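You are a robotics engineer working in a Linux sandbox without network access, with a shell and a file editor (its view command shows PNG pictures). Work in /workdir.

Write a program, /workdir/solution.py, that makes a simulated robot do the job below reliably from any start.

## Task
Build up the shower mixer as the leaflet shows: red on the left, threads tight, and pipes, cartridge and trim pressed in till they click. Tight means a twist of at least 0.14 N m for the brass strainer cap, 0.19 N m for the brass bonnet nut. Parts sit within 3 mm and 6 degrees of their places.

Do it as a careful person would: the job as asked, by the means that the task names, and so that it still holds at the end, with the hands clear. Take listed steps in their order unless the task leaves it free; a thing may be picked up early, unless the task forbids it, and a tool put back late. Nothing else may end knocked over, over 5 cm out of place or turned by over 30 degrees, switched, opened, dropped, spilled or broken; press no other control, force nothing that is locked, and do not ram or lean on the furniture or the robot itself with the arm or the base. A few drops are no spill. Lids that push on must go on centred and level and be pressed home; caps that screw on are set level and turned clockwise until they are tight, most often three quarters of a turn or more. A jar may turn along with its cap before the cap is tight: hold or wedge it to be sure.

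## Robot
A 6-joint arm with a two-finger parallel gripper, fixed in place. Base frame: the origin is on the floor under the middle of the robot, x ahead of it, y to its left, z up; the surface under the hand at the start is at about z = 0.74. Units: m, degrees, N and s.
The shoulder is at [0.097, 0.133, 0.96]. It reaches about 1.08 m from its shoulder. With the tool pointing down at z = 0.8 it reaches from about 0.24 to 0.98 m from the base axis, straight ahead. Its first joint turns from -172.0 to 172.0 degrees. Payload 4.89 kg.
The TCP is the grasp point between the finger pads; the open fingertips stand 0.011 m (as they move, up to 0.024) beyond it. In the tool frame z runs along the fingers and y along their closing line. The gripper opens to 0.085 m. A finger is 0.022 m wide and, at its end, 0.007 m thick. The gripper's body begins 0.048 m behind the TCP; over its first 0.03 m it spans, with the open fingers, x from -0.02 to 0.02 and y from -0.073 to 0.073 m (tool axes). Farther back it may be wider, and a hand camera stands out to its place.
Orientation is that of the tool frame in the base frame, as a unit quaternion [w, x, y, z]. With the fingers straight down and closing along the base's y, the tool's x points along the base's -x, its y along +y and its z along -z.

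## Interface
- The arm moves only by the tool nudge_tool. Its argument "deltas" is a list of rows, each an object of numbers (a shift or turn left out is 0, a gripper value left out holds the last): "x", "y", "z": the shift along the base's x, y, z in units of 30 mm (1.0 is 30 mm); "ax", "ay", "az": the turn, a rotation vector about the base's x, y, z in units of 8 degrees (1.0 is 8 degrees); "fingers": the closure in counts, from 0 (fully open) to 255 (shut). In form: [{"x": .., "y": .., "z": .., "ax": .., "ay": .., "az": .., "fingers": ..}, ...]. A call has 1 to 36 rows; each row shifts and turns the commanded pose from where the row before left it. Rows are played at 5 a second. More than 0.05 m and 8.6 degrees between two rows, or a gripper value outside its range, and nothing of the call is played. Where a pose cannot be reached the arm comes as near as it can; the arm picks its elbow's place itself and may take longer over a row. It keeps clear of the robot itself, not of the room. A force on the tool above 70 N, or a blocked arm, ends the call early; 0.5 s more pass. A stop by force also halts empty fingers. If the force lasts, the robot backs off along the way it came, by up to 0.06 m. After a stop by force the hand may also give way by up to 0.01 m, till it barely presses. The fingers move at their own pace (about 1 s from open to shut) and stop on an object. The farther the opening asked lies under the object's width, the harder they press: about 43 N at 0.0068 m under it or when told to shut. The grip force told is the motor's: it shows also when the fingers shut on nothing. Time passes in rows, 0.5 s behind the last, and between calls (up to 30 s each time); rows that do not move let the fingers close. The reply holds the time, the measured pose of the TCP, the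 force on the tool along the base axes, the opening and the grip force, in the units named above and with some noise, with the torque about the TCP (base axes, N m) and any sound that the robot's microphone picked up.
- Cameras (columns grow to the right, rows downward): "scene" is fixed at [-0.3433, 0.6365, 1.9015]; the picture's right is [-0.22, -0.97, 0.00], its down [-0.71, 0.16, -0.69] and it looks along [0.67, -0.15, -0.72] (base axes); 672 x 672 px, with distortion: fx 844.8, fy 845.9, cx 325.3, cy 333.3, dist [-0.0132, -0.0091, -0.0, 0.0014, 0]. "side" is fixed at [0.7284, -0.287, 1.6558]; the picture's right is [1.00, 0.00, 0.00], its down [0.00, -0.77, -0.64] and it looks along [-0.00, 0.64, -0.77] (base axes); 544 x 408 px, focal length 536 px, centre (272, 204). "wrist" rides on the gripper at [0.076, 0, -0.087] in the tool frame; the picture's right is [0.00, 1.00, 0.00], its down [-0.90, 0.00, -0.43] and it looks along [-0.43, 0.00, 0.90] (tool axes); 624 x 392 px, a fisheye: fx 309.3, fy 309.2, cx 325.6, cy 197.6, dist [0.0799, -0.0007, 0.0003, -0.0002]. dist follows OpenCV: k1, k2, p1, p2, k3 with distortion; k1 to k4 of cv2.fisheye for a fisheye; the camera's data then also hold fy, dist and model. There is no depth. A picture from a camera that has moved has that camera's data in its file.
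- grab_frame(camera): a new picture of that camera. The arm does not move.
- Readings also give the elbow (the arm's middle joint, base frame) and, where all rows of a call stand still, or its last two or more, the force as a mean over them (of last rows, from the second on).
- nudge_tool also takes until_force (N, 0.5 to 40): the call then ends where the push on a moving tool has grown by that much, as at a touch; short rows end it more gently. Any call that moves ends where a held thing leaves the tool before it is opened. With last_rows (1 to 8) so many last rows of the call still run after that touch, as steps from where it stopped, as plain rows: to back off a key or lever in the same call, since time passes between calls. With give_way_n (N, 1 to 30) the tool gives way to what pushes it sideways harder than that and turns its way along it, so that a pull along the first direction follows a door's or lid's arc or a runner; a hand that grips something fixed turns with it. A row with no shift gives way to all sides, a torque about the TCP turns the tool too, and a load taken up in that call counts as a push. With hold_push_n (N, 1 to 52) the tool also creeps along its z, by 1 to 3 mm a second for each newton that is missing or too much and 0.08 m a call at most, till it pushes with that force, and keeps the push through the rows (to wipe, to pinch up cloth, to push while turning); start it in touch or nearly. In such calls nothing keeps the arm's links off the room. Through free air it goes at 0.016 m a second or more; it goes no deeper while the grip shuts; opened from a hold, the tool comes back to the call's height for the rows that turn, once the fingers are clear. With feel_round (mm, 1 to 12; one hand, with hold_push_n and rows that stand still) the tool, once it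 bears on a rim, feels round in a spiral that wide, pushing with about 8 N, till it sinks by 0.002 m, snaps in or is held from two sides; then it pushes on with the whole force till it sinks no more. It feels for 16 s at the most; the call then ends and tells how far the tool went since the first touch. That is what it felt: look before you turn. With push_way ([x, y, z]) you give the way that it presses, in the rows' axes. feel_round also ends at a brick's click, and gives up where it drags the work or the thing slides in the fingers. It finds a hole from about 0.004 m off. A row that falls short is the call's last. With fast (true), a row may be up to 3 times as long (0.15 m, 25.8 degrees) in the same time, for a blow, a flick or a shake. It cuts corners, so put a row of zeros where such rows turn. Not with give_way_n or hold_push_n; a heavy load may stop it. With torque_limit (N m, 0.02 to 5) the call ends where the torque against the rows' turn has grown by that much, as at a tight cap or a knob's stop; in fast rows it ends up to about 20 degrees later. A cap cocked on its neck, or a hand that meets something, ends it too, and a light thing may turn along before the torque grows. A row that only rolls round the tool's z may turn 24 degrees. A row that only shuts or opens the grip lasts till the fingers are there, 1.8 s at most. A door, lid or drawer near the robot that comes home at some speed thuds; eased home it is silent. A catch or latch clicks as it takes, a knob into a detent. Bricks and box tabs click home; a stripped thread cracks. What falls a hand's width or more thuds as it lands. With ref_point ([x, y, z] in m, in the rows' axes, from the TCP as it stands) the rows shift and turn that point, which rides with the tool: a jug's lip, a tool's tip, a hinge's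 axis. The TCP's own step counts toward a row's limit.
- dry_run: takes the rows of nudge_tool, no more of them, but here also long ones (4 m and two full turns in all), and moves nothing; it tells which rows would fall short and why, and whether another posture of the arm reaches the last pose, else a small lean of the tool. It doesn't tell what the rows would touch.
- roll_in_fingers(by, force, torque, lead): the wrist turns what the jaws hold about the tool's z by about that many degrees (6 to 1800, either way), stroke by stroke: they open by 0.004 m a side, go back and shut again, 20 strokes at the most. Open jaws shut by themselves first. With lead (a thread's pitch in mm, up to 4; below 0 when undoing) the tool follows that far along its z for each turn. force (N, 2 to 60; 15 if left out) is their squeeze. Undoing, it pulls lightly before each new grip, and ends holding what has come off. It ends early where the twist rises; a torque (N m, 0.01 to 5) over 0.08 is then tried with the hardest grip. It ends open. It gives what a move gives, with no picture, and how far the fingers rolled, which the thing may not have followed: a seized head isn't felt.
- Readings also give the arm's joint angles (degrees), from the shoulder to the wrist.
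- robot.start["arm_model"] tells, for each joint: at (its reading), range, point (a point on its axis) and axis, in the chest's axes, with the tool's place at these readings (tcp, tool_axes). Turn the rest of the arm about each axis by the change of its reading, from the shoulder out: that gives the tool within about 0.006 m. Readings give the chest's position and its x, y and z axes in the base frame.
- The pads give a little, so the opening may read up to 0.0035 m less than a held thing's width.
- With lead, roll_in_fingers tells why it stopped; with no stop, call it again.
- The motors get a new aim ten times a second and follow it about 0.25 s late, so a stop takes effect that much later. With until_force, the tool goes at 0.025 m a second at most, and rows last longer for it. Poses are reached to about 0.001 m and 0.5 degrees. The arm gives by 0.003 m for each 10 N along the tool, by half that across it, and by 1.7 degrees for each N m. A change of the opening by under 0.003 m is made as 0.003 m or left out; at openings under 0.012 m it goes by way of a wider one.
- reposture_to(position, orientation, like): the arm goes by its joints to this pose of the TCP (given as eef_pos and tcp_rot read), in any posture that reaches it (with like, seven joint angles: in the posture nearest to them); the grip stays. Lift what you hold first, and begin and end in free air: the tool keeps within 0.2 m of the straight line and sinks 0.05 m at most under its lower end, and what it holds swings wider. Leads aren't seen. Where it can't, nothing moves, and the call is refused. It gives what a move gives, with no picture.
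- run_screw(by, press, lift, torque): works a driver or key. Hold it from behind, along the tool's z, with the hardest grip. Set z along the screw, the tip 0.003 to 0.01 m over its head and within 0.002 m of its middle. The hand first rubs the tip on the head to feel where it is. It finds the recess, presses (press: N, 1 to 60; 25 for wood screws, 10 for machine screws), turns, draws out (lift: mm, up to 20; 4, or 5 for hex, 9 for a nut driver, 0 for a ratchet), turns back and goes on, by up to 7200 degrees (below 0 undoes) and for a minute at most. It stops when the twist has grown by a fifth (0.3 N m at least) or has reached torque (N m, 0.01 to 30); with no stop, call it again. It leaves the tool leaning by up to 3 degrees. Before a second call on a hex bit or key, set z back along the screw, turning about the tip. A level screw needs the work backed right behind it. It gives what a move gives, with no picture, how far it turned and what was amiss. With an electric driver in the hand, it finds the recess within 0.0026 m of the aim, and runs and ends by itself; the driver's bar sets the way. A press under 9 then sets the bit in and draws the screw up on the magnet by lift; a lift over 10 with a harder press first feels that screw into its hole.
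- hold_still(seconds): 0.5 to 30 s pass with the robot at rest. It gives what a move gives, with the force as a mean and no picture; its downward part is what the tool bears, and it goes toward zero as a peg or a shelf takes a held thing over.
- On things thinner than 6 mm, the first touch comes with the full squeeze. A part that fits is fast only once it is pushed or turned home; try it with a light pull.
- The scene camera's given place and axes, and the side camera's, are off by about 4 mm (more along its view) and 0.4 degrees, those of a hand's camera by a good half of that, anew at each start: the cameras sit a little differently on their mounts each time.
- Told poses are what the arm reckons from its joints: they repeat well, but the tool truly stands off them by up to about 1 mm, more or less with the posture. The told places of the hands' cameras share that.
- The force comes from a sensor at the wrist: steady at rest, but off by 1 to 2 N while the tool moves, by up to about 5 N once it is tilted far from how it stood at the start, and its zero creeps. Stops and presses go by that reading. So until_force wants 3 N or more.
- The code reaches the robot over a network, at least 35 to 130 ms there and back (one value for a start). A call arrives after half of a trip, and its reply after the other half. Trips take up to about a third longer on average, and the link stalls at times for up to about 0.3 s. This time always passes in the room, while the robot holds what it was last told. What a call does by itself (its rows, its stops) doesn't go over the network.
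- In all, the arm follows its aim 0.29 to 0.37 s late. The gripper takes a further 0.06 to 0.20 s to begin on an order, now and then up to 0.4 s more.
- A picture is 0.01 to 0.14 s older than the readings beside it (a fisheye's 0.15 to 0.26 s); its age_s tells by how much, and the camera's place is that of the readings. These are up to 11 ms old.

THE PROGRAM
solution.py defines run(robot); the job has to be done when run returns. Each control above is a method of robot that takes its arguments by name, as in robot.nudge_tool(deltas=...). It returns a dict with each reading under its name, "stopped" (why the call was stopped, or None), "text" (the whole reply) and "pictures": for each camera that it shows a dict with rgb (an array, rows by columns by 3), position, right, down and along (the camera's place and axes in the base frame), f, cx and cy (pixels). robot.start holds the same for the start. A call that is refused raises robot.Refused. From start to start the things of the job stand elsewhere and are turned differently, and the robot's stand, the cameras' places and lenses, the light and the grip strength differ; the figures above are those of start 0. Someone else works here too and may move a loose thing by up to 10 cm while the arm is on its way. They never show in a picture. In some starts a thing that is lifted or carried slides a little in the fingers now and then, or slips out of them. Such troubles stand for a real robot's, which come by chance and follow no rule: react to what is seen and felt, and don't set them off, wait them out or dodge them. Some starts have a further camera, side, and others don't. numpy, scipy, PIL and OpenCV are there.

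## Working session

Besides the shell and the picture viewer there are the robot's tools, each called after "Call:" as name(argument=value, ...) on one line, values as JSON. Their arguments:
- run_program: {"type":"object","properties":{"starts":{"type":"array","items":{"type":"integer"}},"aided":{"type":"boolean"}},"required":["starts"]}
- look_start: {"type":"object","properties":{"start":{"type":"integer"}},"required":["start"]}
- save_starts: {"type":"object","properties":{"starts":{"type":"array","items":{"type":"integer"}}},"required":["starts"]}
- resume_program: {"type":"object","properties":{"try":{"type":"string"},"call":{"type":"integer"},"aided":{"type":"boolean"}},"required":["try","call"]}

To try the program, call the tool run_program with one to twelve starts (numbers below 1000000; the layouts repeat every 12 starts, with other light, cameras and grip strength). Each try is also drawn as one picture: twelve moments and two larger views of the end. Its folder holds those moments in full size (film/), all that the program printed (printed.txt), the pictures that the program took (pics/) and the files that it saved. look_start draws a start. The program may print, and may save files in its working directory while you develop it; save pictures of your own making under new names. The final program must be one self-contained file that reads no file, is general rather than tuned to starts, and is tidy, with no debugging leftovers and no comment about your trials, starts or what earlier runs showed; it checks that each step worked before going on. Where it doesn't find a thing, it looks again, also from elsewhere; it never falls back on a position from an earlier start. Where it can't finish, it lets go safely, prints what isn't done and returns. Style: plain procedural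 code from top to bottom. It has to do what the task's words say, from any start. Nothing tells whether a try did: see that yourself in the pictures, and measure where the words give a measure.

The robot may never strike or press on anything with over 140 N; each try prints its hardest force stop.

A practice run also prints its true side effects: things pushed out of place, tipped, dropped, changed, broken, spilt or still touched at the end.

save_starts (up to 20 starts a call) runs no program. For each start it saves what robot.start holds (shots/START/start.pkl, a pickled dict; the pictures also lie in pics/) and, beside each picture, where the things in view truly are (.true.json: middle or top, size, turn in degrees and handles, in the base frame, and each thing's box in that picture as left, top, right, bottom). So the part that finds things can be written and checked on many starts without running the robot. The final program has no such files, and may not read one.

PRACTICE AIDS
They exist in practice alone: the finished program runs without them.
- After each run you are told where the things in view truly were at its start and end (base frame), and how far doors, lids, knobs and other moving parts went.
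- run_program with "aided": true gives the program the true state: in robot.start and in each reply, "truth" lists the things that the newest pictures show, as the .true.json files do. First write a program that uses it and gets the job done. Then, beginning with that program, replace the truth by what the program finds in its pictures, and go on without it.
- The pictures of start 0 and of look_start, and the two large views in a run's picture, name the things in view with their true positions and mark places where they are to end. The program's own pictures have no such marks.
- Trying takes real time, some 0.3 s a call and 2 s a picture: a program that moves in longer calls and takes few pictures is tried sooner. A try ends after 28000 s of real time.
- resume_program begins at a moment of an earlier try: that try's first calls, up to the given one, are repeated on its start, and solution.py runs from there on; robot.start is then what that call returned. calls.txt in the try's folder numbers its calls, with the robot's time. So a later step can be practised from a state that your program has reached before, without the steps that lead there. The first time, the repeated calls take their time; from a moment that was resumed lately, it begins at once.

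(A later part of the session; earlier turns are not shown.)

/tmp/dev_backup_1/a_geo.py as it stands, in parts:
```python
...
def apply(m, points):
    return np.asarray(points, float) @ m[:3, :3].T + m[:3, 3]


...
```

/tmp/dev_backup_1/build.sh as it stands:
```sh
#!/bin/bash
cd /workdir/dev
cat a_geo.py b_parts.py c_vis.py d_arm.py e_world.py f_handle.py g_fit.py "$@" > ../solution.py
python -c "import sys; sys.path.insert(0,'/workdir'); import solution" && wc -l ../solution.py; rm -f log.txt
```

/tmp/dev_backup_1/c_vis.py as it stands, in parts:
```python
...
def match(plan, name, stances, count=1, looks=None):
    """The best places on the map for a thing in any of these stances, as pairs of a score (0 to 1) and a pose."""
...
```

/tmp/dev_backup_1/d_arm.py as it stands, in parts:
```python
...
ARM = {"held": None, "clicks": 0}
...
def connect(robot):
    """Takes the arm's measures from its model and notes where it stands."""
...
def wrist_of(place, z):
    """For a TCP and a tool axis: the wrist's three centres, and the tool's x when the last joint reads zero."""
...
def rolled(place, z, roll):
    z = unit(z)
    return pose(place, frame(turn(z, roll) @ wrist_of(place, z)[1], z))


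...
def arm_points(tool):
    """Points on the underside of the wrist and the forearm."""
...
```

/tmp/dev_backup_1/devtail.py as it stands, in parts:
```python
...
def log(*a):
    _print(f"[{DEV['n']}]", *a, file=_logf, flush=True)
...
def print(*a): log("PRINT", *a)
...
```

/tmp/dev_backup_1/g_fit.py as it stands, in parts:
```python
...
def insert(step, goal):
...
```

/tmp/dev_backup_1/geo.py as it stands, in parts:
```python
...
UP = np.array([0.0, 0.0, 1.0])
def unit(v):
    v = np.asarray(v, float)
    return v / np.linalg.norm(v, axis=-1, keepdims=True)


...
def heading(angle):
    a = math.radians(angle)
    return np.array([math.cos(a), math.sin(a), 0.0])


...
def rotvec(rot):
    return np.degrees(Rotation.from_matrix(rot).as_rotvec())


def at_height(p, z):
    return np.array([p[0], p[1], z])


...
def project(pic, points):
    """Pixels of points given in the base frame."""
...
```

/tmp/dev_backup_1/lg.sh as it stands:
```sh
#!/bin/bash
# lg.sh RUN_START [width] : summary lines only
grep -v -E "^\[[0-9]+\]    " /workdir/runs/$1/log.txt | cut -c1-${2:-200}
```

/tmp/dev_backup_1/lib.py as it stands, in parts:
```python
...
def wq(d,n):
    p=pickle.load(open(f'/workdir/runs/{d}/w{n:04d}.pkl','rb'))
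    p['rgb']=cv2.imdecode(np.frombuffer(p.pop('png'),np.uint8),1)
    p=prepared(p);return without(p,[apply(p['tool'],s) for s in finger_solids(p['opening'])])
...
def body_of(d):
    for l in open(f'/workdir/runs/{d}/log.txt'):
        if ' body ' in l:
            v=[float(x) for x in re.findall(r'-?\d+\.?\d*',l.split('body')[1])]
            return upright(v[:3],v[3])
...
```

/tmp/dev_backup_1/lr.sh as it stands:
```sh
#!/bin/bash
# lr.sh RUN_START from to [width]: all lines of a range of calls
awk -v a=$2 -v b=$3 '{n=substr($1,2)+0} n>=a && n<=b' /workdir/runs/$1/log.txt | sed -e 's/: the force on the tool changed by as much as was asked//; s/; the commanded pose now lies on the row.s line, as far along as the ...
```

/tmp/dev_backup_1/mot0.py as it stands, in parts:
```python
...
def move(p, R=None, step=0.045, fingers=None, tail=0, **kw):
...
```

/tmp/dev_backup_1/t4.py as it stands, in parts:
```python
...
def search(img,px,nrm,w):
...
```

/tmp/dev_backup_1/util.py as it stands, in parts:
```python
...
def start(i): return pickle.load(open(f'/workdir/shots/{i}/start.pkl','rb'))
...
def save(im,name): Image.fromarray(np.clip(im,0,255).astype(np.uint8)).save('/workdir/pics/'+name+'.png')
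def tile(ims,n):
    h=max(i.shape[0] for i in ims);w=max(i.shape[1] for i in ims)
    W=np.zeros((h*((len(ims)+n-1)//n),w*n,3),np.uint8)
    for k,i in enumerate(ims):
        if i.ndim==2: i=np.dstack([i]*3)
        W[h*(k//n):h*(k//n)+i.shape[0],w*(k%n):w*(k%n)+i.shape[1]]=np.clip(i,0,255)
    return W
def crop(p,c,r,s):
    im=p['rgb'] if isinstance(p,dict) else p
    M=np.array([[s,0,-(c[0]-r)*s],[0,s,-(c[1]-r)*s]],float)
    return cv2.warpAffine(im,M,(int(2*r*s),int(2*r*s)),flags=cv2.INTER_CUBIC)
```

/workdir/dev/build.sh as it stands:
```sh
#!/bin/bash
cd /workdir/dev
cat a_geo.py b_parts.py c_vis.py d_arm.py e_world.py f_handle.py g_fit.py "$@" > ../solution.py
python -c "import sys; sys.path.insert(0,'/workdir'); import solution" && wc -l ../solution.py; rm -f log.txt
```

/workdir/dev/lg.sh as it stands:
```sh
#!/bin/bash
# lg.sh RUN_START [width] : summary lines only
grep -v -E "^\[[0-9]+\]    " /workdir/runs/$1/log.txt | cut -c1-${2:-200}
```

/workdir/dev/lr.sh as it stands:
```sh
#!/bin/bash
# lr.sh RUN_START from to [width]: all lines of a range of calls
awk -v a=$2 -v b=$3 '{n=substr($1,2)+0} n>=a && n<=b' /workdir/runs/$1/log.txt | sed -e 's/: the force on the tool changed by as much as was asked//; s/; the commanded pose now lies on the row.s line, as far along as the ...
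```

```bash
cd /workdir; for s in 36 37 38 39 42 44; do echo == $s; grep -E "DROP|SETBACK|NATURAL" runs/017_start$s/log.txt | sed -e 's/ftz.*\] off/off/; s/DROP //; s/yaw [-0-9.]* //' | cut -c1-100; done
```

```text
== 36
[47] lever h 100 v 0.09 tilt 180 at [206, -223, 15] off 93.7
[69] button h 89 v 0.14 tilt 180 at [316, 30, 8] off 216.5
[88] ring h 75 v 0.05 tilt 0 at [410, -109, 6] off 32.7
[100] ring h 90 v 0.07 tilt 180 at [404, -143, 6] off 39.4
[120] nut h 92 v 0.09 tilt 0 at [115, -212, 9] off 44.8
[133] nut h 117 v 0.17 tilt 0 at [-34, -268, 9] off 78.8
[146] nut h 61 v 0.16 tilt 0 at [88, -248, 9] off 92.4
[159] cap h 95 v 0.16 tilt 180 at [-69, -205, 13] off 27.1
[178] cap h 102 v 0.12 tilt 86 at [308, -117, 16] off 165.9
[197] sleeve h 72 v 0.18 tilt 0 at [-115, -226, 30] off 73.1
[209] sleeve h 67 v 0.19 tilt 90 at [-340, -181, 25] off 115.7
[229] strainer h 134 v 0.16 tilt 0 at [-172, -264, 20] off 104.6
[242] strainer h 75 v 0.09 tilt 90 at [-236, -275, 8] off 15.6
[261] strainer h 140 v 0.10 tilt 90 at [-78, -167, 8] off 150.1
== 37
[46] lever h 116 v 0.05 tilt 180 at [412, -146, 15] off 131.5
[67] button h 118 v 0.09 tilt 90 at [121, -151, 13] off 63.9
[86] ring h 101 v 0.15 tilt 11 at [130, -297, 108] off 119.5
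[105] nut h 137 v 0.16 tilt 0 at [197, -88, 9] off 96.2
[107] SETBACK nut the nut is no longer where it was
[123] cap h 125 v 0.13 tilt 0 at [36, 103, 13] off 327.6
[125] SETBACK cap the cap is no longer where it was
[140] cap h 74 v 0.19 tilt 0 at [-91, -98, 13] off 108.6
[142] SETBACK cap the cap is no longer where it was
[157] sleeve h 96 v 0.16 tilt 0 at [414, -3, 30] off 76.3
[159] SETBACK sleeve the sleeve is no longer where it was
[176] strainer h 118 v 0.20 tilt 0 at [21, -107, 20] off 122.8
[178] SETBACK strainer the strainer is no longer where it was
[195] strainer h 110 v 0.10 tilt 0 at [21, -107, 20] off 246.4
[197] SETBACK strainer the strainer is no longer where it was
[215] plate h 120 v 0.16 tilt 1 at [-316, 124, 23] off 366.7
== 38
[44] lever h 65 v 0.18 tilt 180 at [268, -78, 15] off 184.1
[66] button h 140 v 0.07 tilt 45 at [342, -210, 11] off 39.6
[85] ring h 95 v 0.06 tilt 180 at [152, -183, 6] off 60.2
[104] nut h 74 v 0.12 tilt 0 at [-11, -163, 9] off 64.3
[118] nut h 101 v 0.09 tilt 0 at [54, -174, 9] off 48.1
[132] nut h 72 v 0.07 tilt 0 at [31, -284, 9] off 26.8
[145] cap h 82 v 0.10 tilt 180 at [-102, -293, 13] off 109.8
[165] cap h 131 v 0.19 tilt 180 at [401, -16, 13] off 188.4
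[184] sleeve h 89 v 0.11 tilt 90 at [233, -329, 25] off 58.9
[203] strainer h 112 v 0.05 tilt 90 at [-56, -127, 8] off 32.9
[222] strainer h 103 v 0.12 tilt 90 at [-339, -124, 8] off 21.3
[241] SETBACK plate the arm was stopped on its way
== 39
[48] lever h 75 v 0.20 tilt 90 at [378, -214, 16] off 62.3
[68] button h 111 v 0.15 tilt 180 at [213, -87, 8] off 162.6
[87] ring h 93 v 0.18 tilt 13 at [398, -163, 100] off 136.2
[106] nut h 71 v 0.09 tilt 18 at [373, -116, 16] off 48.9
[127] cap h 121 v 0.10 tilt 180 at [333, 49, 13] off 95.0
[146] cap h 133 v 0.13 tilt 180 at [1, -356, 13] off 135.9
[165] sleeve h 96 v 0.09 tilt 90 at [166, -230, 25] off 111.0
[186] strainer h 134 v 0.08 tilt 90 at [-194, -72, 8] off 31.2
[207] strainer h 75 v 0.06 tilt 90 at [126, -140, 8] off 6.3
[228] plate h 128 v 0.07 tilt 0 at [-113, -235, 10] off 27.4
[242] plate h 88 v 0.11 tilt 0 at [-129, -249, 10] off 52.5
[258] plate h 103 v 0.18 tilt 0 at [-89, -293, 10] off 96.8
== 42
[38] SETBACK lever the fingers did not get hold of the lever
[54] button h 119 v 0.19 tilt 180 at [-319, -11, 8] off 82.2
[73] ring h 130 v 0.15 tilt 0 at [362, 17, 6] off 37.2
[85] ring h 105 v 0.16 tilt 0 at [292, -6, 6] off 74.4
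[99] ring h 132 v 0.14 tilt 10 at [445, -170, 138] off 112.7
[118] nut h 139 v 0.17 tilt 0 at [236, -185, 9] off 87.1
[120] SETBACK nut the nut is no longer where it was
[136] cap h 80 v 0.08 tilt 0 at [383, -190, 13] off 92.9
[138] SETBACK cap the cap is no longer where it was
[154] cap h 79 v 0.07 tilt 0 at [-44, 156, 13] off 342.2
[156] SETBACK cap the cap is no longer where it was
[172] sleeve h 74 v 0.14 tilt 0 at [133, 140, 30] off 354.4
[174] SETBACK sleeve the sleeve is no longer where it was
[188] strainer h 114 v 0.12 tilt 0 at [166, -190, 20] off 75.4
[190] SETBACK strainer the strainer is no longer where it was
[205] strainer h 128 v 0.14 tilt 0 at [-276, -138, 20] off 62.4
[207] SETBACK strainer the strainer is no longer where it was
[218] SETBACK plate the plate slipped out of the fingers
[220] NATURAL plate (6, [-431, 204, 19])
== 44
[45] lever h 118 v 0.14 tilt 180 at [376, -155, 15] off 90.7
[64] button h 61 v 0.15 tilt 12 at [220, -166, 70] off 123.6
[76] SETBACK ring the fingers did not get hold of the ring
[91] nut h 64 v 0.06 tilt 0 at [227, -165, 9] off 126.8
[93] SETBACK nut the nut is no longer where it was
[108] cap h 60 v 0.18 tilt 0 at [-406, 57, 13] off 103.0
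[110] SETBACK cap the cap is no longer where it was
[125] cap h 86 v 0.16 tilt 0 at [286, 241, 13] off 214.5
[127] SETBACK cap the cap is no longer where it was
[142] sleeve h 80 v 0.10 tilt 0 at [174, 136, 30] off 182.7
[144] SETBACK sleeve the sleeve is no longer where it was
[158] strainer h 90 v 0.16 tilt 0 at [-134, -30, 20] off 166.7
[172] strainer h 85 v 0.07 tilt 0 at [-134, -30, 20] off 146.8
[174] SETBACK strainer the strainer is no longer where it was
[178] SETBACK strainer the strainer is no longer where it was
[193] plate h 85 v 0.12 tilt 0 at [88, -255, 10] off 69.3
[205] SETBACK plate the arm was stopped on its way
```

```bash
cd /workdir; dev/lr.sh 017_start37 76 107 260 | grep -v "^\[[0-9]*\]  n[23] "; cat runs/017_start37/printed.txt | head
```

```text
[78]  n14 until_force=7 t 174.9 [182.4,201.4,26.1] F [-0.4,1.5,-0.2] Mz -0.01 op 40.8 0.0 q7 -6.1
[80]  n4 t 178.2 [182.2,201.5,34.3] F [0.3,0.8,-1.2] Mz -0.02 op 29.6 70.9 q7 -6.1
[82]  n19 t 183.8 [133.5,-297.3,128.1] F [-0.3,-0.2,-0.4] Mz 0.0 op 29.6 70.7 q7 -32.6
[83]  n7 t 185.9 [249.7,-124.6,128.2] F [-0.0,0.4,-0.1] Mz -0.01 op 85.3 0.0 q7 -28.0 heard: thud
[84]  n5 t 187.7 [250.2,-124.5,178.4] F [-0.1,-0.1,-0.1] Mz -0.01 op 85.3 0.1 q7 -28.0
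[85]  n9 t 190.2 [187.9,-215.4,293.0] F [-0.2,0.7,0.1] Mz -0.02 op 85.3 0.0 q7 -0.2
[86]    pic 86
[86] DROP ring h 101 v 0.15 tilt 11 yaw 100.0 at [130,-297,108] ftz [0.839,0.858] off 119.5
[87]  n22 t 195.5 [129.1,-296.9,110.0] F [0.5,0.7,-0.7] Mz 0.0 op 85.3 0.0 q7 -119.8
[88]    pic 88
[89]  n22 t 200.8 [129.0,-297.1,109.5] F [0.1,0.8,-0.9] Mz 0.0 op 85.3 0.1 q7 -0.1
[90]    pic 90
[91]  n22 t 206.2 [129.2,-297.1,109.5] F [-0.6,0.7,-0.6] Mz -0.02 op 85.3 0.1 q7 120.3
[92]    pic 92
[92] PICK nut [197,-88,9] tilt 0 roll -2
[93]  n23 t 213.1 [196.1,-87.2,84.5] F [0.2,0.3,-0.2] Mz -0.01 op 55.1 0.1 q7 -1.6
[94]    pic 94
[94] refine nut q 0.85 moved 0.1mm 0.0deg true-own [0.1,-0.2,0.0] tilt 0
[97]  n13 until_force=7 t 219.0 [196.5,-88.0,26.3] F [0.1,0.9,-0.4] Mz 0.01 op 55.1 0.1 q7 -2.2
[99]  n4 t 222.3 [196.4,-88.1,34.1] F [0.1,0.7,-1.7] Mz -0.01 op 44.5 67.6 q7 -2.2
[101]  n11 t 226.4 [223.8,75.4,163.9] F [0.2,0.6,-1.7] Mz -0.02 op 44.5 67.5 q7 4.3
[102]  n7 t 228.7 [322.2,-126.7,163.9] F [0.2,1.3,-0.3] Mz -0.03 op 85.3 0.1 q7 -10.4 heard: thud
[103]  n5 t 230.4 [321.8,-126.5,213.8] F [-0.1,0.6,-1.5] Mz -0.04 op 85.3 0.1 q7 -10.4
[104]  n8 t 232.7 [268.3,-55.8,292.8] F [0.3,0.6,-1.0] Mz 0.0 op 85.3 0.0 q7 -0.2
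[105]    pic 105
[105] DROP nut h 137 v 0.16 tilt 0 yaw 139.0 at [197,-88,9] ftz [0.74,0.758] off 96.2
[105] PICK nut [197,-88,9] tilt 0 roll -6
[106]  n12 t 237.4 [196.9,-88.1,86.5] F [0.6,1.4,-0.6] Mz 0.01 op 55.1 0.1 q7 -6.2
[107]    pic 107
[107] refine nut q 0.00 moved 0.0mm 0.0deg true-own [0.0,0.0,0.0] tilt 0
[107] SETBACK nut the nut is no longer where it was
```

View /workdir/runs/017_start37/film.png

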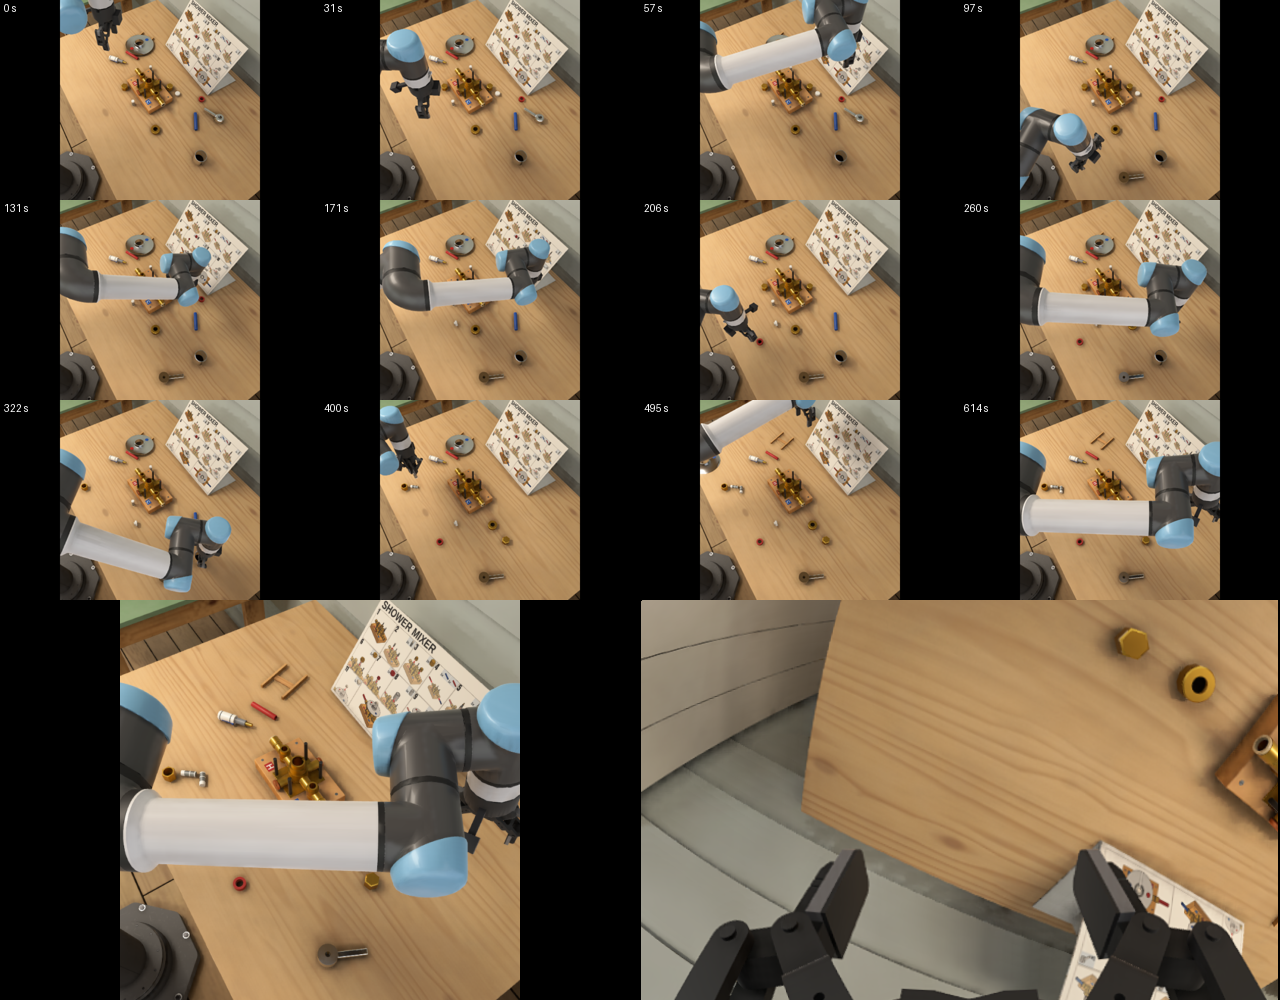

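```bash
cd /workdir/dev; cat > t20.py <<'E'
# crops after DROP lines: t20.py name...
from lib import *
import sys
ims=[]
for name in sys.argv[1:]:
  for s in (36,38,39,37,44,42):
    d=f'017_start{s}';B=body_of(d)
    for l in open(f'/workdir/runs/{d}/log.txt'):
        m=re.match(r'\[(\d+)\] DROP (\w+) .* tilt (\d+) .* at \[(.*?)\]',l)
        if not m or m[2]!=name or int(m[3])<3: continue
        c=apply(B,np.array(eval(m[4]))/1000)
        if c[2]>0.79: continue
        n=int(m[1]);print(s,n,name,m[3])
        for k in (2,4,6)[:int(os.environ.get('K',3))]:
            p=wq(d,n+k);px=project(p,c);r=({'lever':.075,'sleeve':.05}.get(name,.03))*310/np.linalg.norm(c-p['position'])
            ims.append(crop(p,px,r,100/r))
save(tile(ims,6),'a')
E
K=2 python t20.py lever button ring nut
```

```text
36 47 lever 180
38 44 lever 180
39 48 lever 90
37 46 lever 180
44 45 lever 180
36 69 button 180
38 66 button 45
39 68 button 180
37 67 button 90
42 54 button 180
36 100 ring 180
38 85 ring 180
39 106 nut 18
```

View /workdir/pics/a.png

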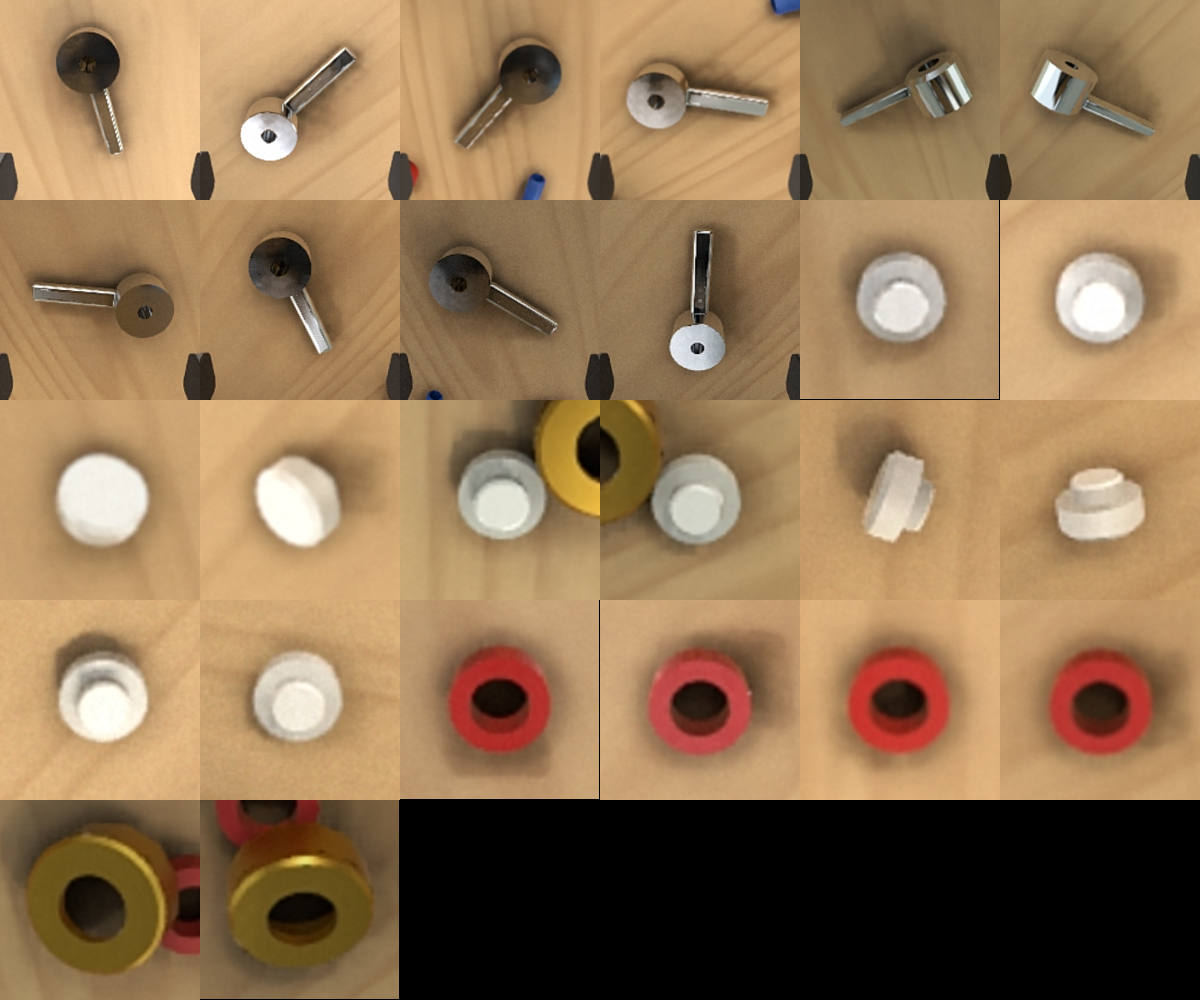

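```bash
cd /workdir/dev; K=2 python t20.py cap sleeve strainer | tr '\n' ';'; cp ../pics/a.png ../pics/b.png; python - <<'E'
from lib import *
ims=[]
for d,n,name in (('017_start36',None,'ring'),):
    pass
for d in ('017_start36','017_start38','017_start39'):
  for name in ('ring','sleeve','nut','lever'):
    for l in open(f'/workdir/runs/{d}/log.txt'):
        m=re.match(r'\[(\d+)\] refine '+name,l)
        if m:
            p=wq(d,int(m[1]));o=[o for o in p['truth'] if o['name'].endswith(name)][0]
            c=np.array(o['centre']);r=({'lever':.075,'sleeve':.05}.get(name,.03))*310/np.linalg.norm(c-p['position'])
            ims.append(crop(p,project(p,c),r,100/r));break
save(tile(ims,6),'a')
E
```

```text
36 159 cap 180;36 178 cap 86;38 145 cap 180;38 165 cap 180;39 127 cap 180;39 146 cap 180;36 209 sleeve 90;38 184 sleeve 90;39 165 sleeve 90;36 242 strainer 90;36 261 strainer 90;38 203 strainer 90;38 222 strainer 90;39 186 strainer 90;39 207 strainer 90;
```

View /workdir/pics/b.png

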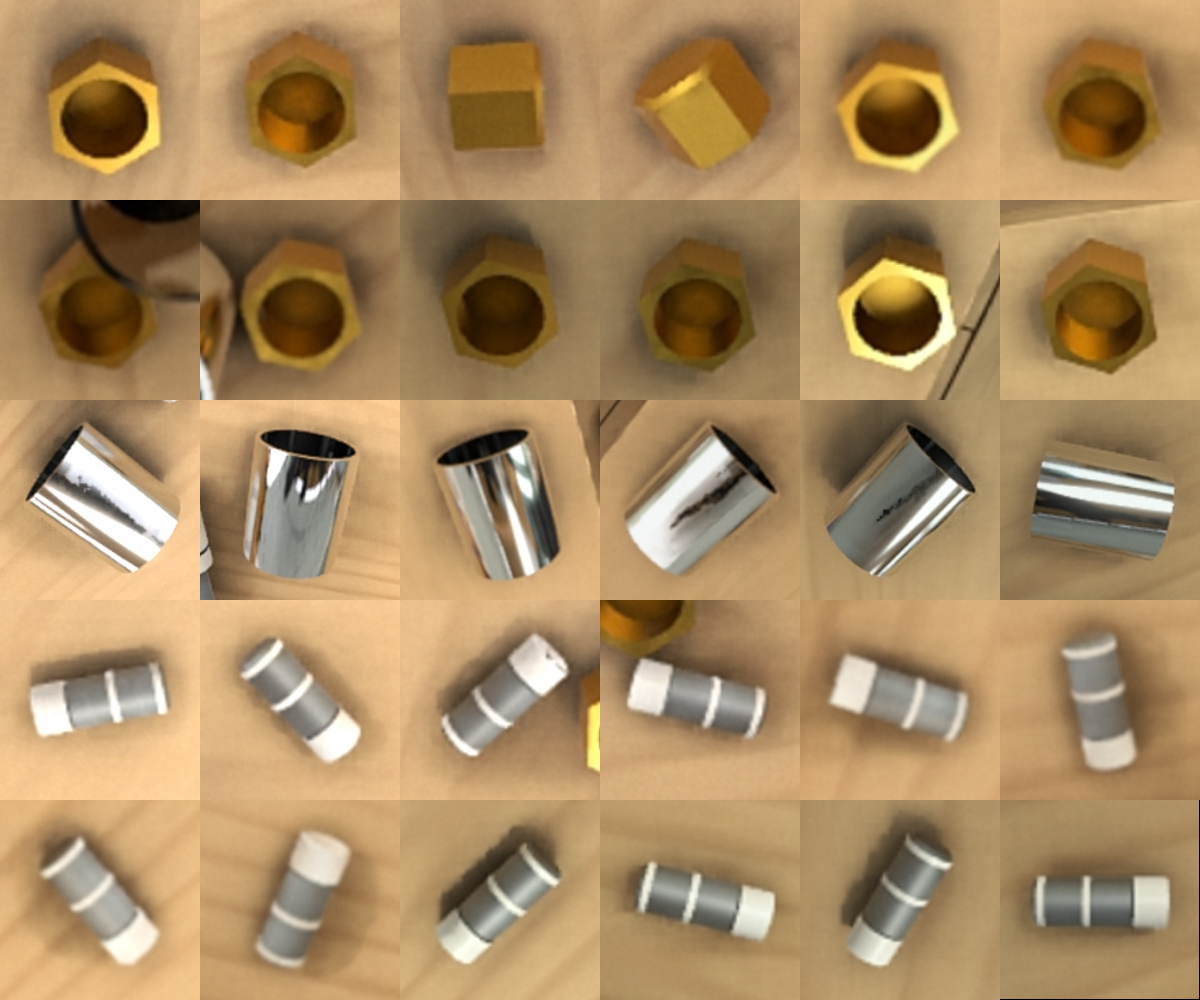

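View /workdir/pics/a.png

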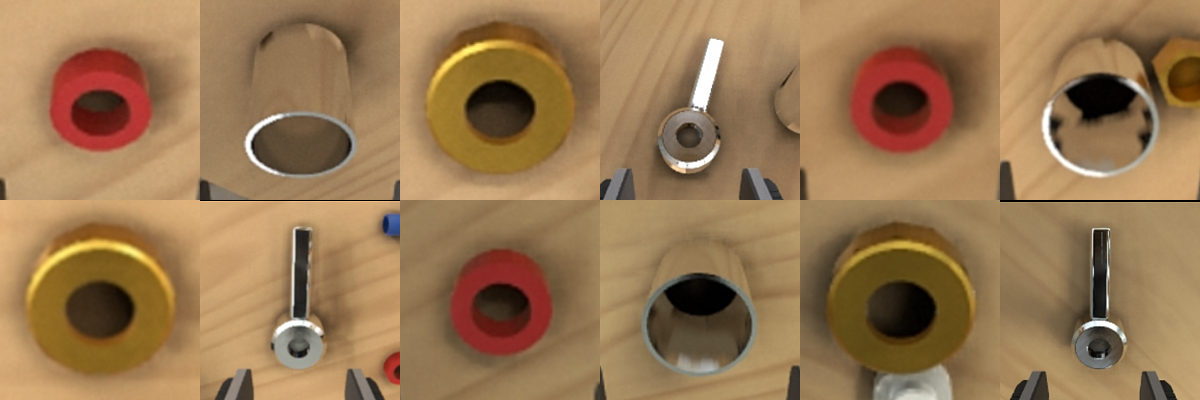

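```bash
cd /workdir; dev/lr.sh 017_start42 32 38 260; dev/lr.sh 017_start42 207 218 300; echo; dev/lr.sh 017_start44 64 76 200;  dev/lr.sh 017_start44 203 205 400; echo; dev/lr.sh 017_start38 239 241 400
```

```text
[32]    pic 32
[32] SURVEY missing [] found 
[32] PICK lever [287,185,15] tilt 27 roll -49
[33]  n13 t 77.3 [298.1,152.1,89.5] F [0.2,-1.4,-0.5] Mz -0.01 op 53.2 0.1 q7 -50.1
[34]    pic 34
[34] refine lever q 0.49 moved 1.8mm 0.4deg true-own [1.2,0.3,-0.6] tilt 0 dyaw -0.8
[35]  n2 t 78.6 [297.6,153.4,89.9] F [0.6,-1.6,-0.8] Mz 0.03 op 53.2 0.0 q7 -50.6
[36]  n14 until_force=7 t 82.1 [288.8,180.3,36.6] F [0.1,-0.9,0.4] Mz 0.01 op 53.2 0.0 q7 -49.0
[37]  n3 t 83.4 [288.5,178.9,37.1] F [-0.4,-1.7,0.3] Mz -0.05 op 53.2 0.1 q7 -49.1
[38]  n2 t 85.2 [288.9,178.8,37.0] F [0.2,-1.3,-0.5] Mz 0.01 op 0.0 31.3 q7 -49.1
[38] SETBACK lever the fingers did not get hold of the lever
[207]    pic 207
[207] refine strainer q 0.00 moved 0.0mm 0.0deg true-own [0.0,0.0,0.0] tilt 0
[207] SETBACK strainer the strainer is no longer where it was
[208]  n2 t 418.4 [-276.3,-138.2,115.8] F [-0.5,0.6,0.6] Mz 0.02 op 85.3 0.1 q7 7.0
[209]  n6 t 420.3 [-276.6,-138.2,186.0] F [-0.6,0.6,-1.4] Mz 0.0 op 85.3 0.1 q7 7.0
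[209] PICK plate [-429,204,19] tilt 37 roll -22
[210]  n14 t 424.4 [-408.3,165.7,89.7] F [-0.9,-1.4,-0.6] Mz -0.1 op 67.2 0.1 q7 -22.2
[211]    pic 211
[211] refine plate q 0.83 moved 0.6mm 0.7deg true-own [-0.2,0.8,0.4] tilt 6 dyaw 0.0
[212]  n2 t 425.6 [-409.4,165.9,89.9] F [-0.4,-1.3,-0.2] Mz -0.07 op 67.2 0.1 q7 -22.3
[213]  n14 until_force=7 t 429.1 [-426.0,197.1,42.3] F [-0.6,-1.0,-1.0] Mz -0.05 op 67.2 0.1 q7 -21.7
[214]  n3 t 430.4 [-427.0,197.2,42.0] F [-0.7,-1.1,-0.6] Mz -0.07 op 67.2 0.0 q7 -22.1
[215]  n2 t 432.1 [-427.0,197.1,42.2] F [-0.5,-1.4,-0.6] Mz -0.07 op 56.8 38.0 q7 -22.2
[216]  n4 t 433.6 [-427.1,197.2,50.7] F [0.1,-1.2,-3.3] Mz -0.05 op 56.8 38.2 q7 -22.2
[217]  n2 until_force=12 t 434.7 [-427.1,197.2,50.6] F [0.2,-1.2,-3.1] Mz -0.03 op 56.8 38.2 q7 -22.2
[218]  n22 t 439.3 [-56.7,-309.2,114.2] F [0.3,-2.0,-1.2] Mz -0.07 op 33.2 1.2 q7 -73.6 stopped in row 22: the held thing left the tool; the commanded pose is now the measured one
[218] SETBACK plate the plate slipped out of the fingers

[64]    pic 64
[64] DROP button h 61 v 0.15 tilt 12 yaw -36.0 at [220,-166,70] ftz [0.799,0.822] off 123.6
[65]  n21 t 155.8 [220.8,-165.6,109.7] F [-0.3,0.2,0.2] Mz 0.01 op 85.2 0.0 q7 -120.1
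[66]    pic 66
[67]  n22 t 161.2 [220.7,-165.5,109.9] F [-0.1,0.1,0.2] Mz 0.01 op 85.2 0.1 q7 0.0
[68]    pic 68
[69]  n22 t 166.6 [220.6,-165.3,109.4] F [-0.0,0.0,0.0] Mz 0.01 op 85.2 0.0 q7 119.9
[70]    pic 70
[70] PICK ring [-17,121,6] tilt 14 roll -5
[71]  n27 t 174.0 [-17.8,139.4,85.6] F [-0.2,-0.0,0.8] Mz 0.01 op 41.1 0.0 q7 -4.8
[72]    pic 72
[72] refine ring q 0.83 moved 0.5mm 0.0deg true-own [0.1,0.3,0.0] tilt 0
[73]  n2 t 175.4 [-17.8,139.4,85.7] F [-0.2,-0.2,0.8] Mz 0.01 op 41.1 0.1 q7 -4.7
[74]  n14 until_force=7 t 179.0 [-17.3,124.8,27.0] F [-0.1,-0.0,0.2] Mz 0.0 op 41.1 0.0 q7 -4.8
[75]  n3 t 180.4 [-17.4,124.7,27.4] F [-0.1,-0.1,0.5] Mz 0.01 op 41.1 0.2 q7 -4.8
[76]  n2 t 182.2 [-17.4,124.7,27.4] F [0.0,0.0,0.3] Mz 0.0 op 0.0 38.2 q7 -4.8
[76] SETBACK ring the fingers did not get hold of the ring
[203]  n7 t 447.1 [-101.8,-368.9,152.0] F [0.3,-0.7,-0.4] Mz -0.04 op 85.2 0.0 q7 99.5 out of reach,approached as far as the arm can: row 7 (row 7: the arm would meet the robot's body; short by 0.009 m and 0.0 degrees)
[204]  n5 t 448.1 [-101.6,-368.7,152.1] F [0.4,-0.6,-0.3] Mz -0.03 op 85.2 0.0 q7 99.5 out of reach,approached as far as the arm can: row 1 (row 1: the arm would meet the robot's body; short by 0.012 m and 0.0 degrees)
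[205]  n20 t 449.2 [-101.6,-368.7,152.1] F [0.5,-0.4,-0.4] Mz -0.02 op 85.2 0.0 q7 99.5 out of reach,approached as far as the arm can: row 1 (row 1: the arm would meet the robot's body; short by 0.009 m and 0.0 degrees)
[205] SETBACK plate the arm was stopped on its way

[239]  n7 t 499.2 [-274.8,-394.6,171.2] F [-0.2,1.3,-0.3] Mz 0.01 op 85.2 0.1 q7 -32.3
[240]  n5 t 500.9 [-274.5,-394.8,221.2] F [-0.6,0.4,-0.5] Mz -0.04 op 85.2 0.1 q7 -32.3
[241]  n10 t 501.9 [-274.4,-394.8,222.3] F [-0.5,0.4,-0.4] Mz -0.03 op 85.2 0.1 q7 -32.3 out of reach,approached as far as the arm can: row 1 (row 1: the arm would meet the robot's body; short by 0.01 m and 0.0 degrees)
[241] SETBACK plate the arm was stopped on its way
```

```bash
cd /workdir; dev/lr.sh 016_start31 89 126 230 | grep -v " n2 t\| n3 t"; echo;  dev/lr.sh 016_start31 166 171 230
```

```text
[89]    pic 89
[89] grip cap q 0.66 seen [0.4,-0.1,0.2] [-2.1,1.0,0.0] taken [0.0,0.0,0.0] true-own [0.3,-0.5,0.2] tilt 0
[94]    . hold_s seconds=0.5 t 191.3 [-66.0,-0.1,137.2] F [-0.2,0.4,-0.6] Mz 0.02 op 35.3 53.8 q7 -149.7
[95]  n14 until_force=7 t 194.8 [-66.2,-0.1,112.0] F [0.2,-0.3,-0.4] Mz 0.02 op 35.3 53.6 q7 -149.7 stopped in row 14
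[95] slid 4.8
[96]  n34 hold_push_n=5 torque_limit=0.12 t 202.3 [-65.5,-0.3,110.5] F [1.8,-1.8,4.9] Mz 0.04 op 35.3 54.0 q7 120.1
[98]  n13 t 207.3 [-65.9,-0.2,108.0] F [0.0,0.3,-0.9] Mz 0.02 op 45.8 0.0 q7 -166.4
[103]  n36 hold_push_n=5 torque_limit=0.12 t 220.6 [-65.9,0.0,108.9] F [-0.2,-1.0,3.7] Mz 0.05 op 33.9 56.7 q7 118.1
[105]  n13 t 225.3 [-65.4,0.1,106.6] F [-0.1,-0.3,-1.0] Mz 0.0 op 45.8 0.0 q7 -166.2
[110]  n36 hold_push_n=5 torque_limit=0.12 t 238.5 [-65.7,-0.1,109.2] F [1.0,-1.1,4.5] Mz 0.03 op 32.9 57.2 q7 117.7
[112]  n13 t 243.8 [-65.7,0.0,106.8] F [0.1,0.6,-0.3] Mz 0.01 op 45.8 0.1 q7 -165.8
[117]  n36 hold_push_n=5 torque_limit=0.12 t 255.8 [-65.5,0.3,109.8] F [1.0,-1.0,0.1] Mz -0.16 op 33.6 57.0 q7 61.2 stopped in row 31: the torque grew by the amount asked; the commanded pose is now the measured one
[118]  n1 t 256.7 [-65.5,0.2,109.8] F [1.2,-0.5,-1.0] Mz 0.19 op 33.6 56.9 q7 63.4
[119]  n1 t 257.6 [-65.5,0.2,109.8] F [1.2,-0.2,-0.9] Mz 0.23 op 33.6 57.0 q7 66.5
[120]  n1 t 258.5 [-65.5,0.2,109.8] F [0.7,1.0,-0.7] Mz 0.25 op 33.6 56.8 q7 69.4
[121]  n1 t 259.4 [-65.5,0.2,109.8] F [0.2,-0.4,-0.7] Mz 0.25 op 33.6 56.5 q7 72.4
[122]  n1 t 260.2 [-65.5,0.2,109.8] F [0.9,-0.9,-0.8] Mz 0.26 op 33.6 57.3 q7 75.3
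[123]  n1 t 261.1 [-65.5,0.2,109.8] F [1.1,-1.1,-0.5] Mz 1.39 op 33.6 57.4 q7 76.1
[124] screwed True peak 1.39
[125]  n5 t 264.3 [-65.5,-0.2,159.6] F [0.5,-0.4,-0.3] Mz 0.0 op 45.5 0.0 q7 78.8
[126]  n17 t 269.2 [-65.6,-0.3,134.2] F [0.6,0.3,-0.1] Mz 0.0 op 0.0 45.6 q7 -12.0

[166]  n1 t 369.4 [66.3,-0.2,109.2] F [0.4,-0.6,-0.5] Mz 0.16 op 32.5 56.4 q7 56.9
[167]  n1 t 370.3 [66.3,-0.2,109.2] F [0.6,-0.7,-1.2] Mz 0.19 op 32.5 56.5 q7 60.1
[168]  n1 t 371.1 [66.3,-0.2,109.2] F [0.4,-0.3,-0.8] Mz 0.23 op 32.5 57.3 q7 62.7
[169]  n1 t 372.0 [66.2,-0.2,109.2] F [0.8,-1.0,-0.6] Mz 0.27 op 32.5 56.6 q7 65.9
[170]  n2 t 373.5 [66.2,-0.2,109.2] F [0.8,-0.5,-0.9] Mz 0.01 op 46.5 0.2 q7 66.4
[170] screwed True peak 0.27
[171]  n5 t 375.2 [66.1,-0.4,159.3] F [-0.0,-0.1,-0.4] Mz -0.01 op 46.5 0.0 q7 66.4
```

```bash
cd /workdir; cat > dev/t21.py <<'E'
import re,sys
for d in sys.argv[1:]:
    seq=[];strokes=[]
    for l in open(f'/workdir/runs/{d}/log.txt'):
        m=re.search(r'Mz (-?[\d.]+) .* q7 (-?[\d.]+)',l)
        if 'torque_limit=0.12' in l: seq=[m[1]+'*'];strokes.append(m[1]+('!' if 'stopped' in l else ''))
        elif ' n1 t' in l and seq: seq.append(m[1])
        elif 'screwed' in l: print(d[4:],'strokes',' '.join(strokes),'| end',' '.join(seq[1:]));seq=[];strokes=[]
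E
python dev/t21.py 016_start24 016_start31 016_start33 015_start29
```

```text
start24 strokes 0.05 0.04 0.03 -0.17! | end 0.19 0.2 0.25 0.26 0.26 0.65
start24 strokes 0.04 0.03 0.04 -0.16! | end 0.17 0.2 0.24 0.26
start24 strokes 0.02 0.02 0.03 0.02 0.02 -0.27! | end 0.22 0.28
start31 strokes 0.04 0.05 0.03 -0.16! | end 0.19 0.23 0.25 0.25 0.26 1.39
start31 strokes 0.05 0.04 0.03 -0.16! | end 0.16 0.19 0.23 0.27
start31 strokes 0.03 0.03 0.02 0.03 0.04 -0.19! | end 0.19 0.2 0.26 0.3
start33 strokes 0.05 0.03 0.05 -0.16! | end 0.19 0.23 0.24 0.25 0.25 1.04
start33 strokes 0.04 0.05 0.03 -0.15! | end 0.19 0.21 0.25 0.26 0.28
start33 strokes 0.07 0.05 0.06 0.05 0.08 -0.17! | end 0.16 0.21 0.3 0.3 0.35
start29 strokes 0.03 0.03 0.05 -0.09! | end 
start29 strokes 0.05 0.03 0.04 -0.23! | end 
```

```bash
cd /workdir/dev
cat > x6.py <<'E'

def _run(robot):
    connect(robot)
    move(rolled(np.array([0.5, 0.25, 1.0]), -UP, 0))
    for b in (20, 60):
      for z in (0.77, 0.9, 1.03):
        for lean in (0, -30, 30):
            res = []
            for roll in (-150, -90, -30, 30, 90, 150):
                out = heading(b); base = at_height(ARM["base"], z)
                zt = unit(-UP + out * math.tan(math.radians(lean)))
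                path = [rolled(at_height(base + 0.6 * out, 1.0), -UP, roll / 2), rolled(base + 0.6 * out, zt, roll)] + [rolled(base + r * out, zt, roll) for r in np.arange(0.5, 0.175, -0.01) if r - ARM["stem"] * zt @ out > 0.14]
                rows, a = [], ARM["aim"]
                for g in path:
                    rows.append(dict(zip(("x", "y", "z", "ax", "ay", "az"), np.r_[(g[:3, 3] - a[:3, 3]) / 0.03, rotvec(g[:3, :3] @ a[:3, :3].T) / 8].round(5).tolist()))); a = g
                t = robot.dry_run(deltas=rows)["text"]
                import re
                m = re.search(r"rows? (\d+)", t)
                if b == 20 and z == 0.77 and roll == -150: log(t[:400])
                if m and int(m[1]) <= len(path) and "short" in t:
                    g = path[int(m[1]) - 1]; c = wrist_of(g[:3, 3], g[:3, 2])[0]
                    res.append(f"{np.linalg.norm((g[:3, 3] - base)[:2]):.2f}/{np.linalg.norm((c[0] - base)[:2]):.2f}/{np.linalg.norm((c[2] - base)[:2]):.2f}")
                else: res.append("-")
            log(b, z, lean, *res)
E
./build.sh devtail.py x6.py
```

```text
1313 ../solution.py
```

Call:
run_program(starts=[36], aided=true)

```text
start 36: the program ran to its end; ended at 8 s after 109 calls; force stops 0; side effects: none; picture: runs/018_start36/film.png
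truly, at the start (base frame, m): inlet strainer middle [0.629, 0.655, 0.76], turned -142.0 degrees; inlet strainer middle [0.872, 0.458, 0.76], turned 33.0 degrees; red limit ring middle [0.944, 0.335, 0.746], turned -66.0 degrees; chrome sleeve middle [1.013, 0.161, 0.77], turned -12.0 degrees; red supply pipe middle [0.505, 0.609, 0.748], turned -143.0 degrees; brass strainer cap middle [0.472, 0.525, 0.753], turned -36.0 degrees; blue supply pipe middle [0.674, 0.308, 0.748], turned -96.0 degrees; brass strainer cap middle [0.793, 0.22, 0.753], turned -72.0 degrees; valve cartridge middle [0.322, 0.585, 0.753], turned -24.0 degrees; brass bonnet nut middle [0.836, 0.405, 0.749], turned -102.0 degrees; chrome trim plate middle [0.478, 0.875, 0.758], turned 33.0 degrees; shower lever middle [1.045, 0.243, 0.755], turned 51.0 degrees; white lever button middle [0.917, 0.154, 0.748], turned -174.0 degrees
truly, at the end (base frame, m): inlet strainer middle [0.629, 0.655, 0.76], turned -142.0 degrees; inlet strainer middle [0.872, 0.458, 0.76], turned 33.0 degrees; red limit ring middle [0.944, 0.335, 0.746], turned -66.0 degrees; chrome sleeve middle [1.013, 0.161, 0.77], turned -12.0 degrees; red supply pipe middle [0.505, 0.609, 0.748], turned -143.0 degrees; brass strainer cap middle [0.472, 0.525, 0.753], turned -36.0 degrees; blue supply pipe middle [0.674, 0.308, 0.748], turned -96.0 degrees; brass strainer cap middle [0.793, 0.22, 0.753], turned -72.0 degrees; valve cartridge middle [0.322, 0.585, 0.753], turned -24.0 degrees; brass bonnet nut middle [0.836, 0.405, 0.749], turned -102.0 degrees; chrome trim plate middle [0.478, 0.875, 0.758], turned 33.0 degrees; shower lever middle [1.045, 0.243, 0.755], turned 51.0 degrees; white lever button middle [0.917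, 0.154, 0.748], turned -174.0 degrees
```

```bash
cd /workdir; dev/lg.sh 018_start36 420; python - <<'E'
import sys; sys.path.insert(0,'dev')
from lib import *
for d,p in (('017_start44',(-102,-369,152)),('017_start38',(-274,-395,222))):
    q=apply(body_of(d),np.array(p)/1000);print(q,np.hypot(q[0]-.06,q[1]))
print(start(0)['arm_model']['point'])
E
```

```text
[2] would fall short: row 26, 27, 28, 29, 30, 31, 32, 33, 34, 35 (row 26: the arm would meet the robot's body; short by 0.004 m and 0.0 degrees; no clear posture reaches the last pose from here; it does with the tool turned by [-15.0, 3.0, 0.0] degrees about the base axes)
[7] 20 0.77 0 0.27/0.27/0.13 0.27/0.27/0.13 0.27/0.27/0.13 0.27/0.27/0.13 0.27/0.27/0.13 0.27/0.27/0.13
[8] every row is in reach
[13] 20 0.77 -30 - - - - - -
[14] would fall short: row 15, 16, 17, 18, 19, 20, 21, 22, 23, 24, 25, 26 (row 15: the arm would meet the robot's body; short by 0.011 m and 1.0 degrees; no clear posture reaches the last pose from here; it does with the tool turned by [-12.0, 7.0, -5.0] degrees about the base axes)
[19] 20 0.77 30 0.38/0.26/0.13 0.38/0.26/0.13 0.38/0.26/0.13 0.38/0.26/0.13 0.38/0.26/0.13 0.38/0.26/0.13
[25] 20 0.9 0 0.19/0.19/0.03 0.20/0.20/0.05 0.20/0.20/0.05 0.20/0.20/0.05 0.20/0.20/0.05 0.19/0.19/0.03
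[31] 20 0.9 -30 - - - - - -
[37] 20 0.9 30 0.35/0.23/0.10 0.35/0.23/0.10 0.35/0.23/0.10 0.35/0.23/0.10 0.35/0.23/0.10 0.35/0.23/0.10
[43] 20 1.03 0 - - - - - -
[49] 20 1.03 -30 - - - - - -
[55] 20 1.03 30 - - - - - -
[61] 60 0.77 0 0.27/0.27/0.13 0.27/0.27/0.13 0.27/0.27/0.13 0.27/0.27/0.13 0.27/0.27/0.13 0.27/0.27/0.13
[67] 60 0.77 -30 0.20/0.32/0.20 0.19/0.31/0.19 - 0.20/0.32/0.20 0.19/0.31/0.19 -
[73] 60 0.77 30 0.38/0.26/0.13 0.38/0.26/0.13 0.38/0.26/0.13 0.38/0.26/0.13 0.38/0.26/0.13 0.38/0.26/0.13
[79] 60 0.9 0 0.19/0.19/0.03 0.20/0.20/0.05 0.20/0.20/0.05 0.20/0.20/0.05 0.20/0.20/0.05 0.19/0.19/0.03
[85] 60 0.9 -30 - - - - - -
[91] 60 0.9 30 0.35/0.23/0.10 0.35/0.23/0.10 0.35/0.23/0.10 0.35/0.23/0.10 0.35/0.23/0.10 0.35/0.23/0.10
[97] 60 1.03 0 0.36/0.36/0.23 0.36/0.36/0.23 0.36/0.36/0.23 0.36/0.36/0.23 0.36/0.36/0.23 0.36/0.36/0.23
[103] 60 1.03 -30 0.23/0.35/0.24 0.23/0.35/0.24 0.23/0.35/0.24 0.23/0.35/0.24 0.23/0.35/0.24 0.23/0.35/0.24
[109] 60 1.03 30 0.43/0.31/0.19 0.43/0.31/0.19 0.43/0.31/0.19 0.43/0.31/0.19 0.43/0.31/0.19 0.43/0.31/0.19
[109] done, real s 18 sim 2.1
[0.1688 0.3142 0.892 ] 0.33246328985836915
[0.0997 0.4165 0.962 ] 0.4183433518286884
[[0.06, 0.0, 0.0], [0.0968, 0.133, 0.0], [0.0968, 0.133, 0.0], [0.0695, 0.0046, 0.4249], [0.4303, -0.0951, 0.3086], [0.4641, 0.0273, 0.3086], [0.5605, 0.0006, 0.2086]]
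```

```bash
cd /workdir/dev; cat > x6.py <<'E'

def _run(robot):
    import re
    connect(robot)
    move(rolled(np.array([0.5, 0.25, 1.0]), -UP, 0))
    for z in (0.77, 0.85, 0.93, 1.03, 1.12, 1.2):
        res = []; el = []
        for b in (-45, -15, 15, 30, 45, 60, 75, 90, 105, 120, 135):
                roll = 0
                out = heading(b); base = at_height(ARM["base"], z)
                path = [rolled(at_height(base + 0.7 * heading((b + 30) / 2), 1.0), -UP, 0), rolled(base + 0.7 * out, -UP, roll)] + [rolled(base + r * out, -UP, roll) for r in np.arange(0.66, 0.175, -0.015)]
                rows, a = [], ARM["aim"]
                for g in path:
                    rows.append(dict(zip(("x", "y", "z", "ax", "ay", "az"), np.r_[(g[:3, 3] - a[:3, 3]) / 0.03, rotvec(g[:3, :3] @ a[:3, :3].T) / 8].round(5).tolist()))); a = g
                t = robot.dry_run(deltas=rows)["text"]
                m = re.search(r"short: row (\d+)", t)
                if m:
                    g = path[int(m[1]) - 1]; c = wrist_of(g[:3, 3], g[:3, 2])[0]
                    res.append(f"{np.linalg.norm((g[:3, 3] - base)[:2]):.2f}" + ("" if "body" in t else "?"))
                    el.append(np.round(arm_points(g)[-1] + (0, 0, 0.055), 2).tolist())
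                else: res.append(" -  ")
        log(z, *res); log(*el[-5:])
E
./build.sh devtail.py x6.py
```

```text
1311 ../solution.py
```

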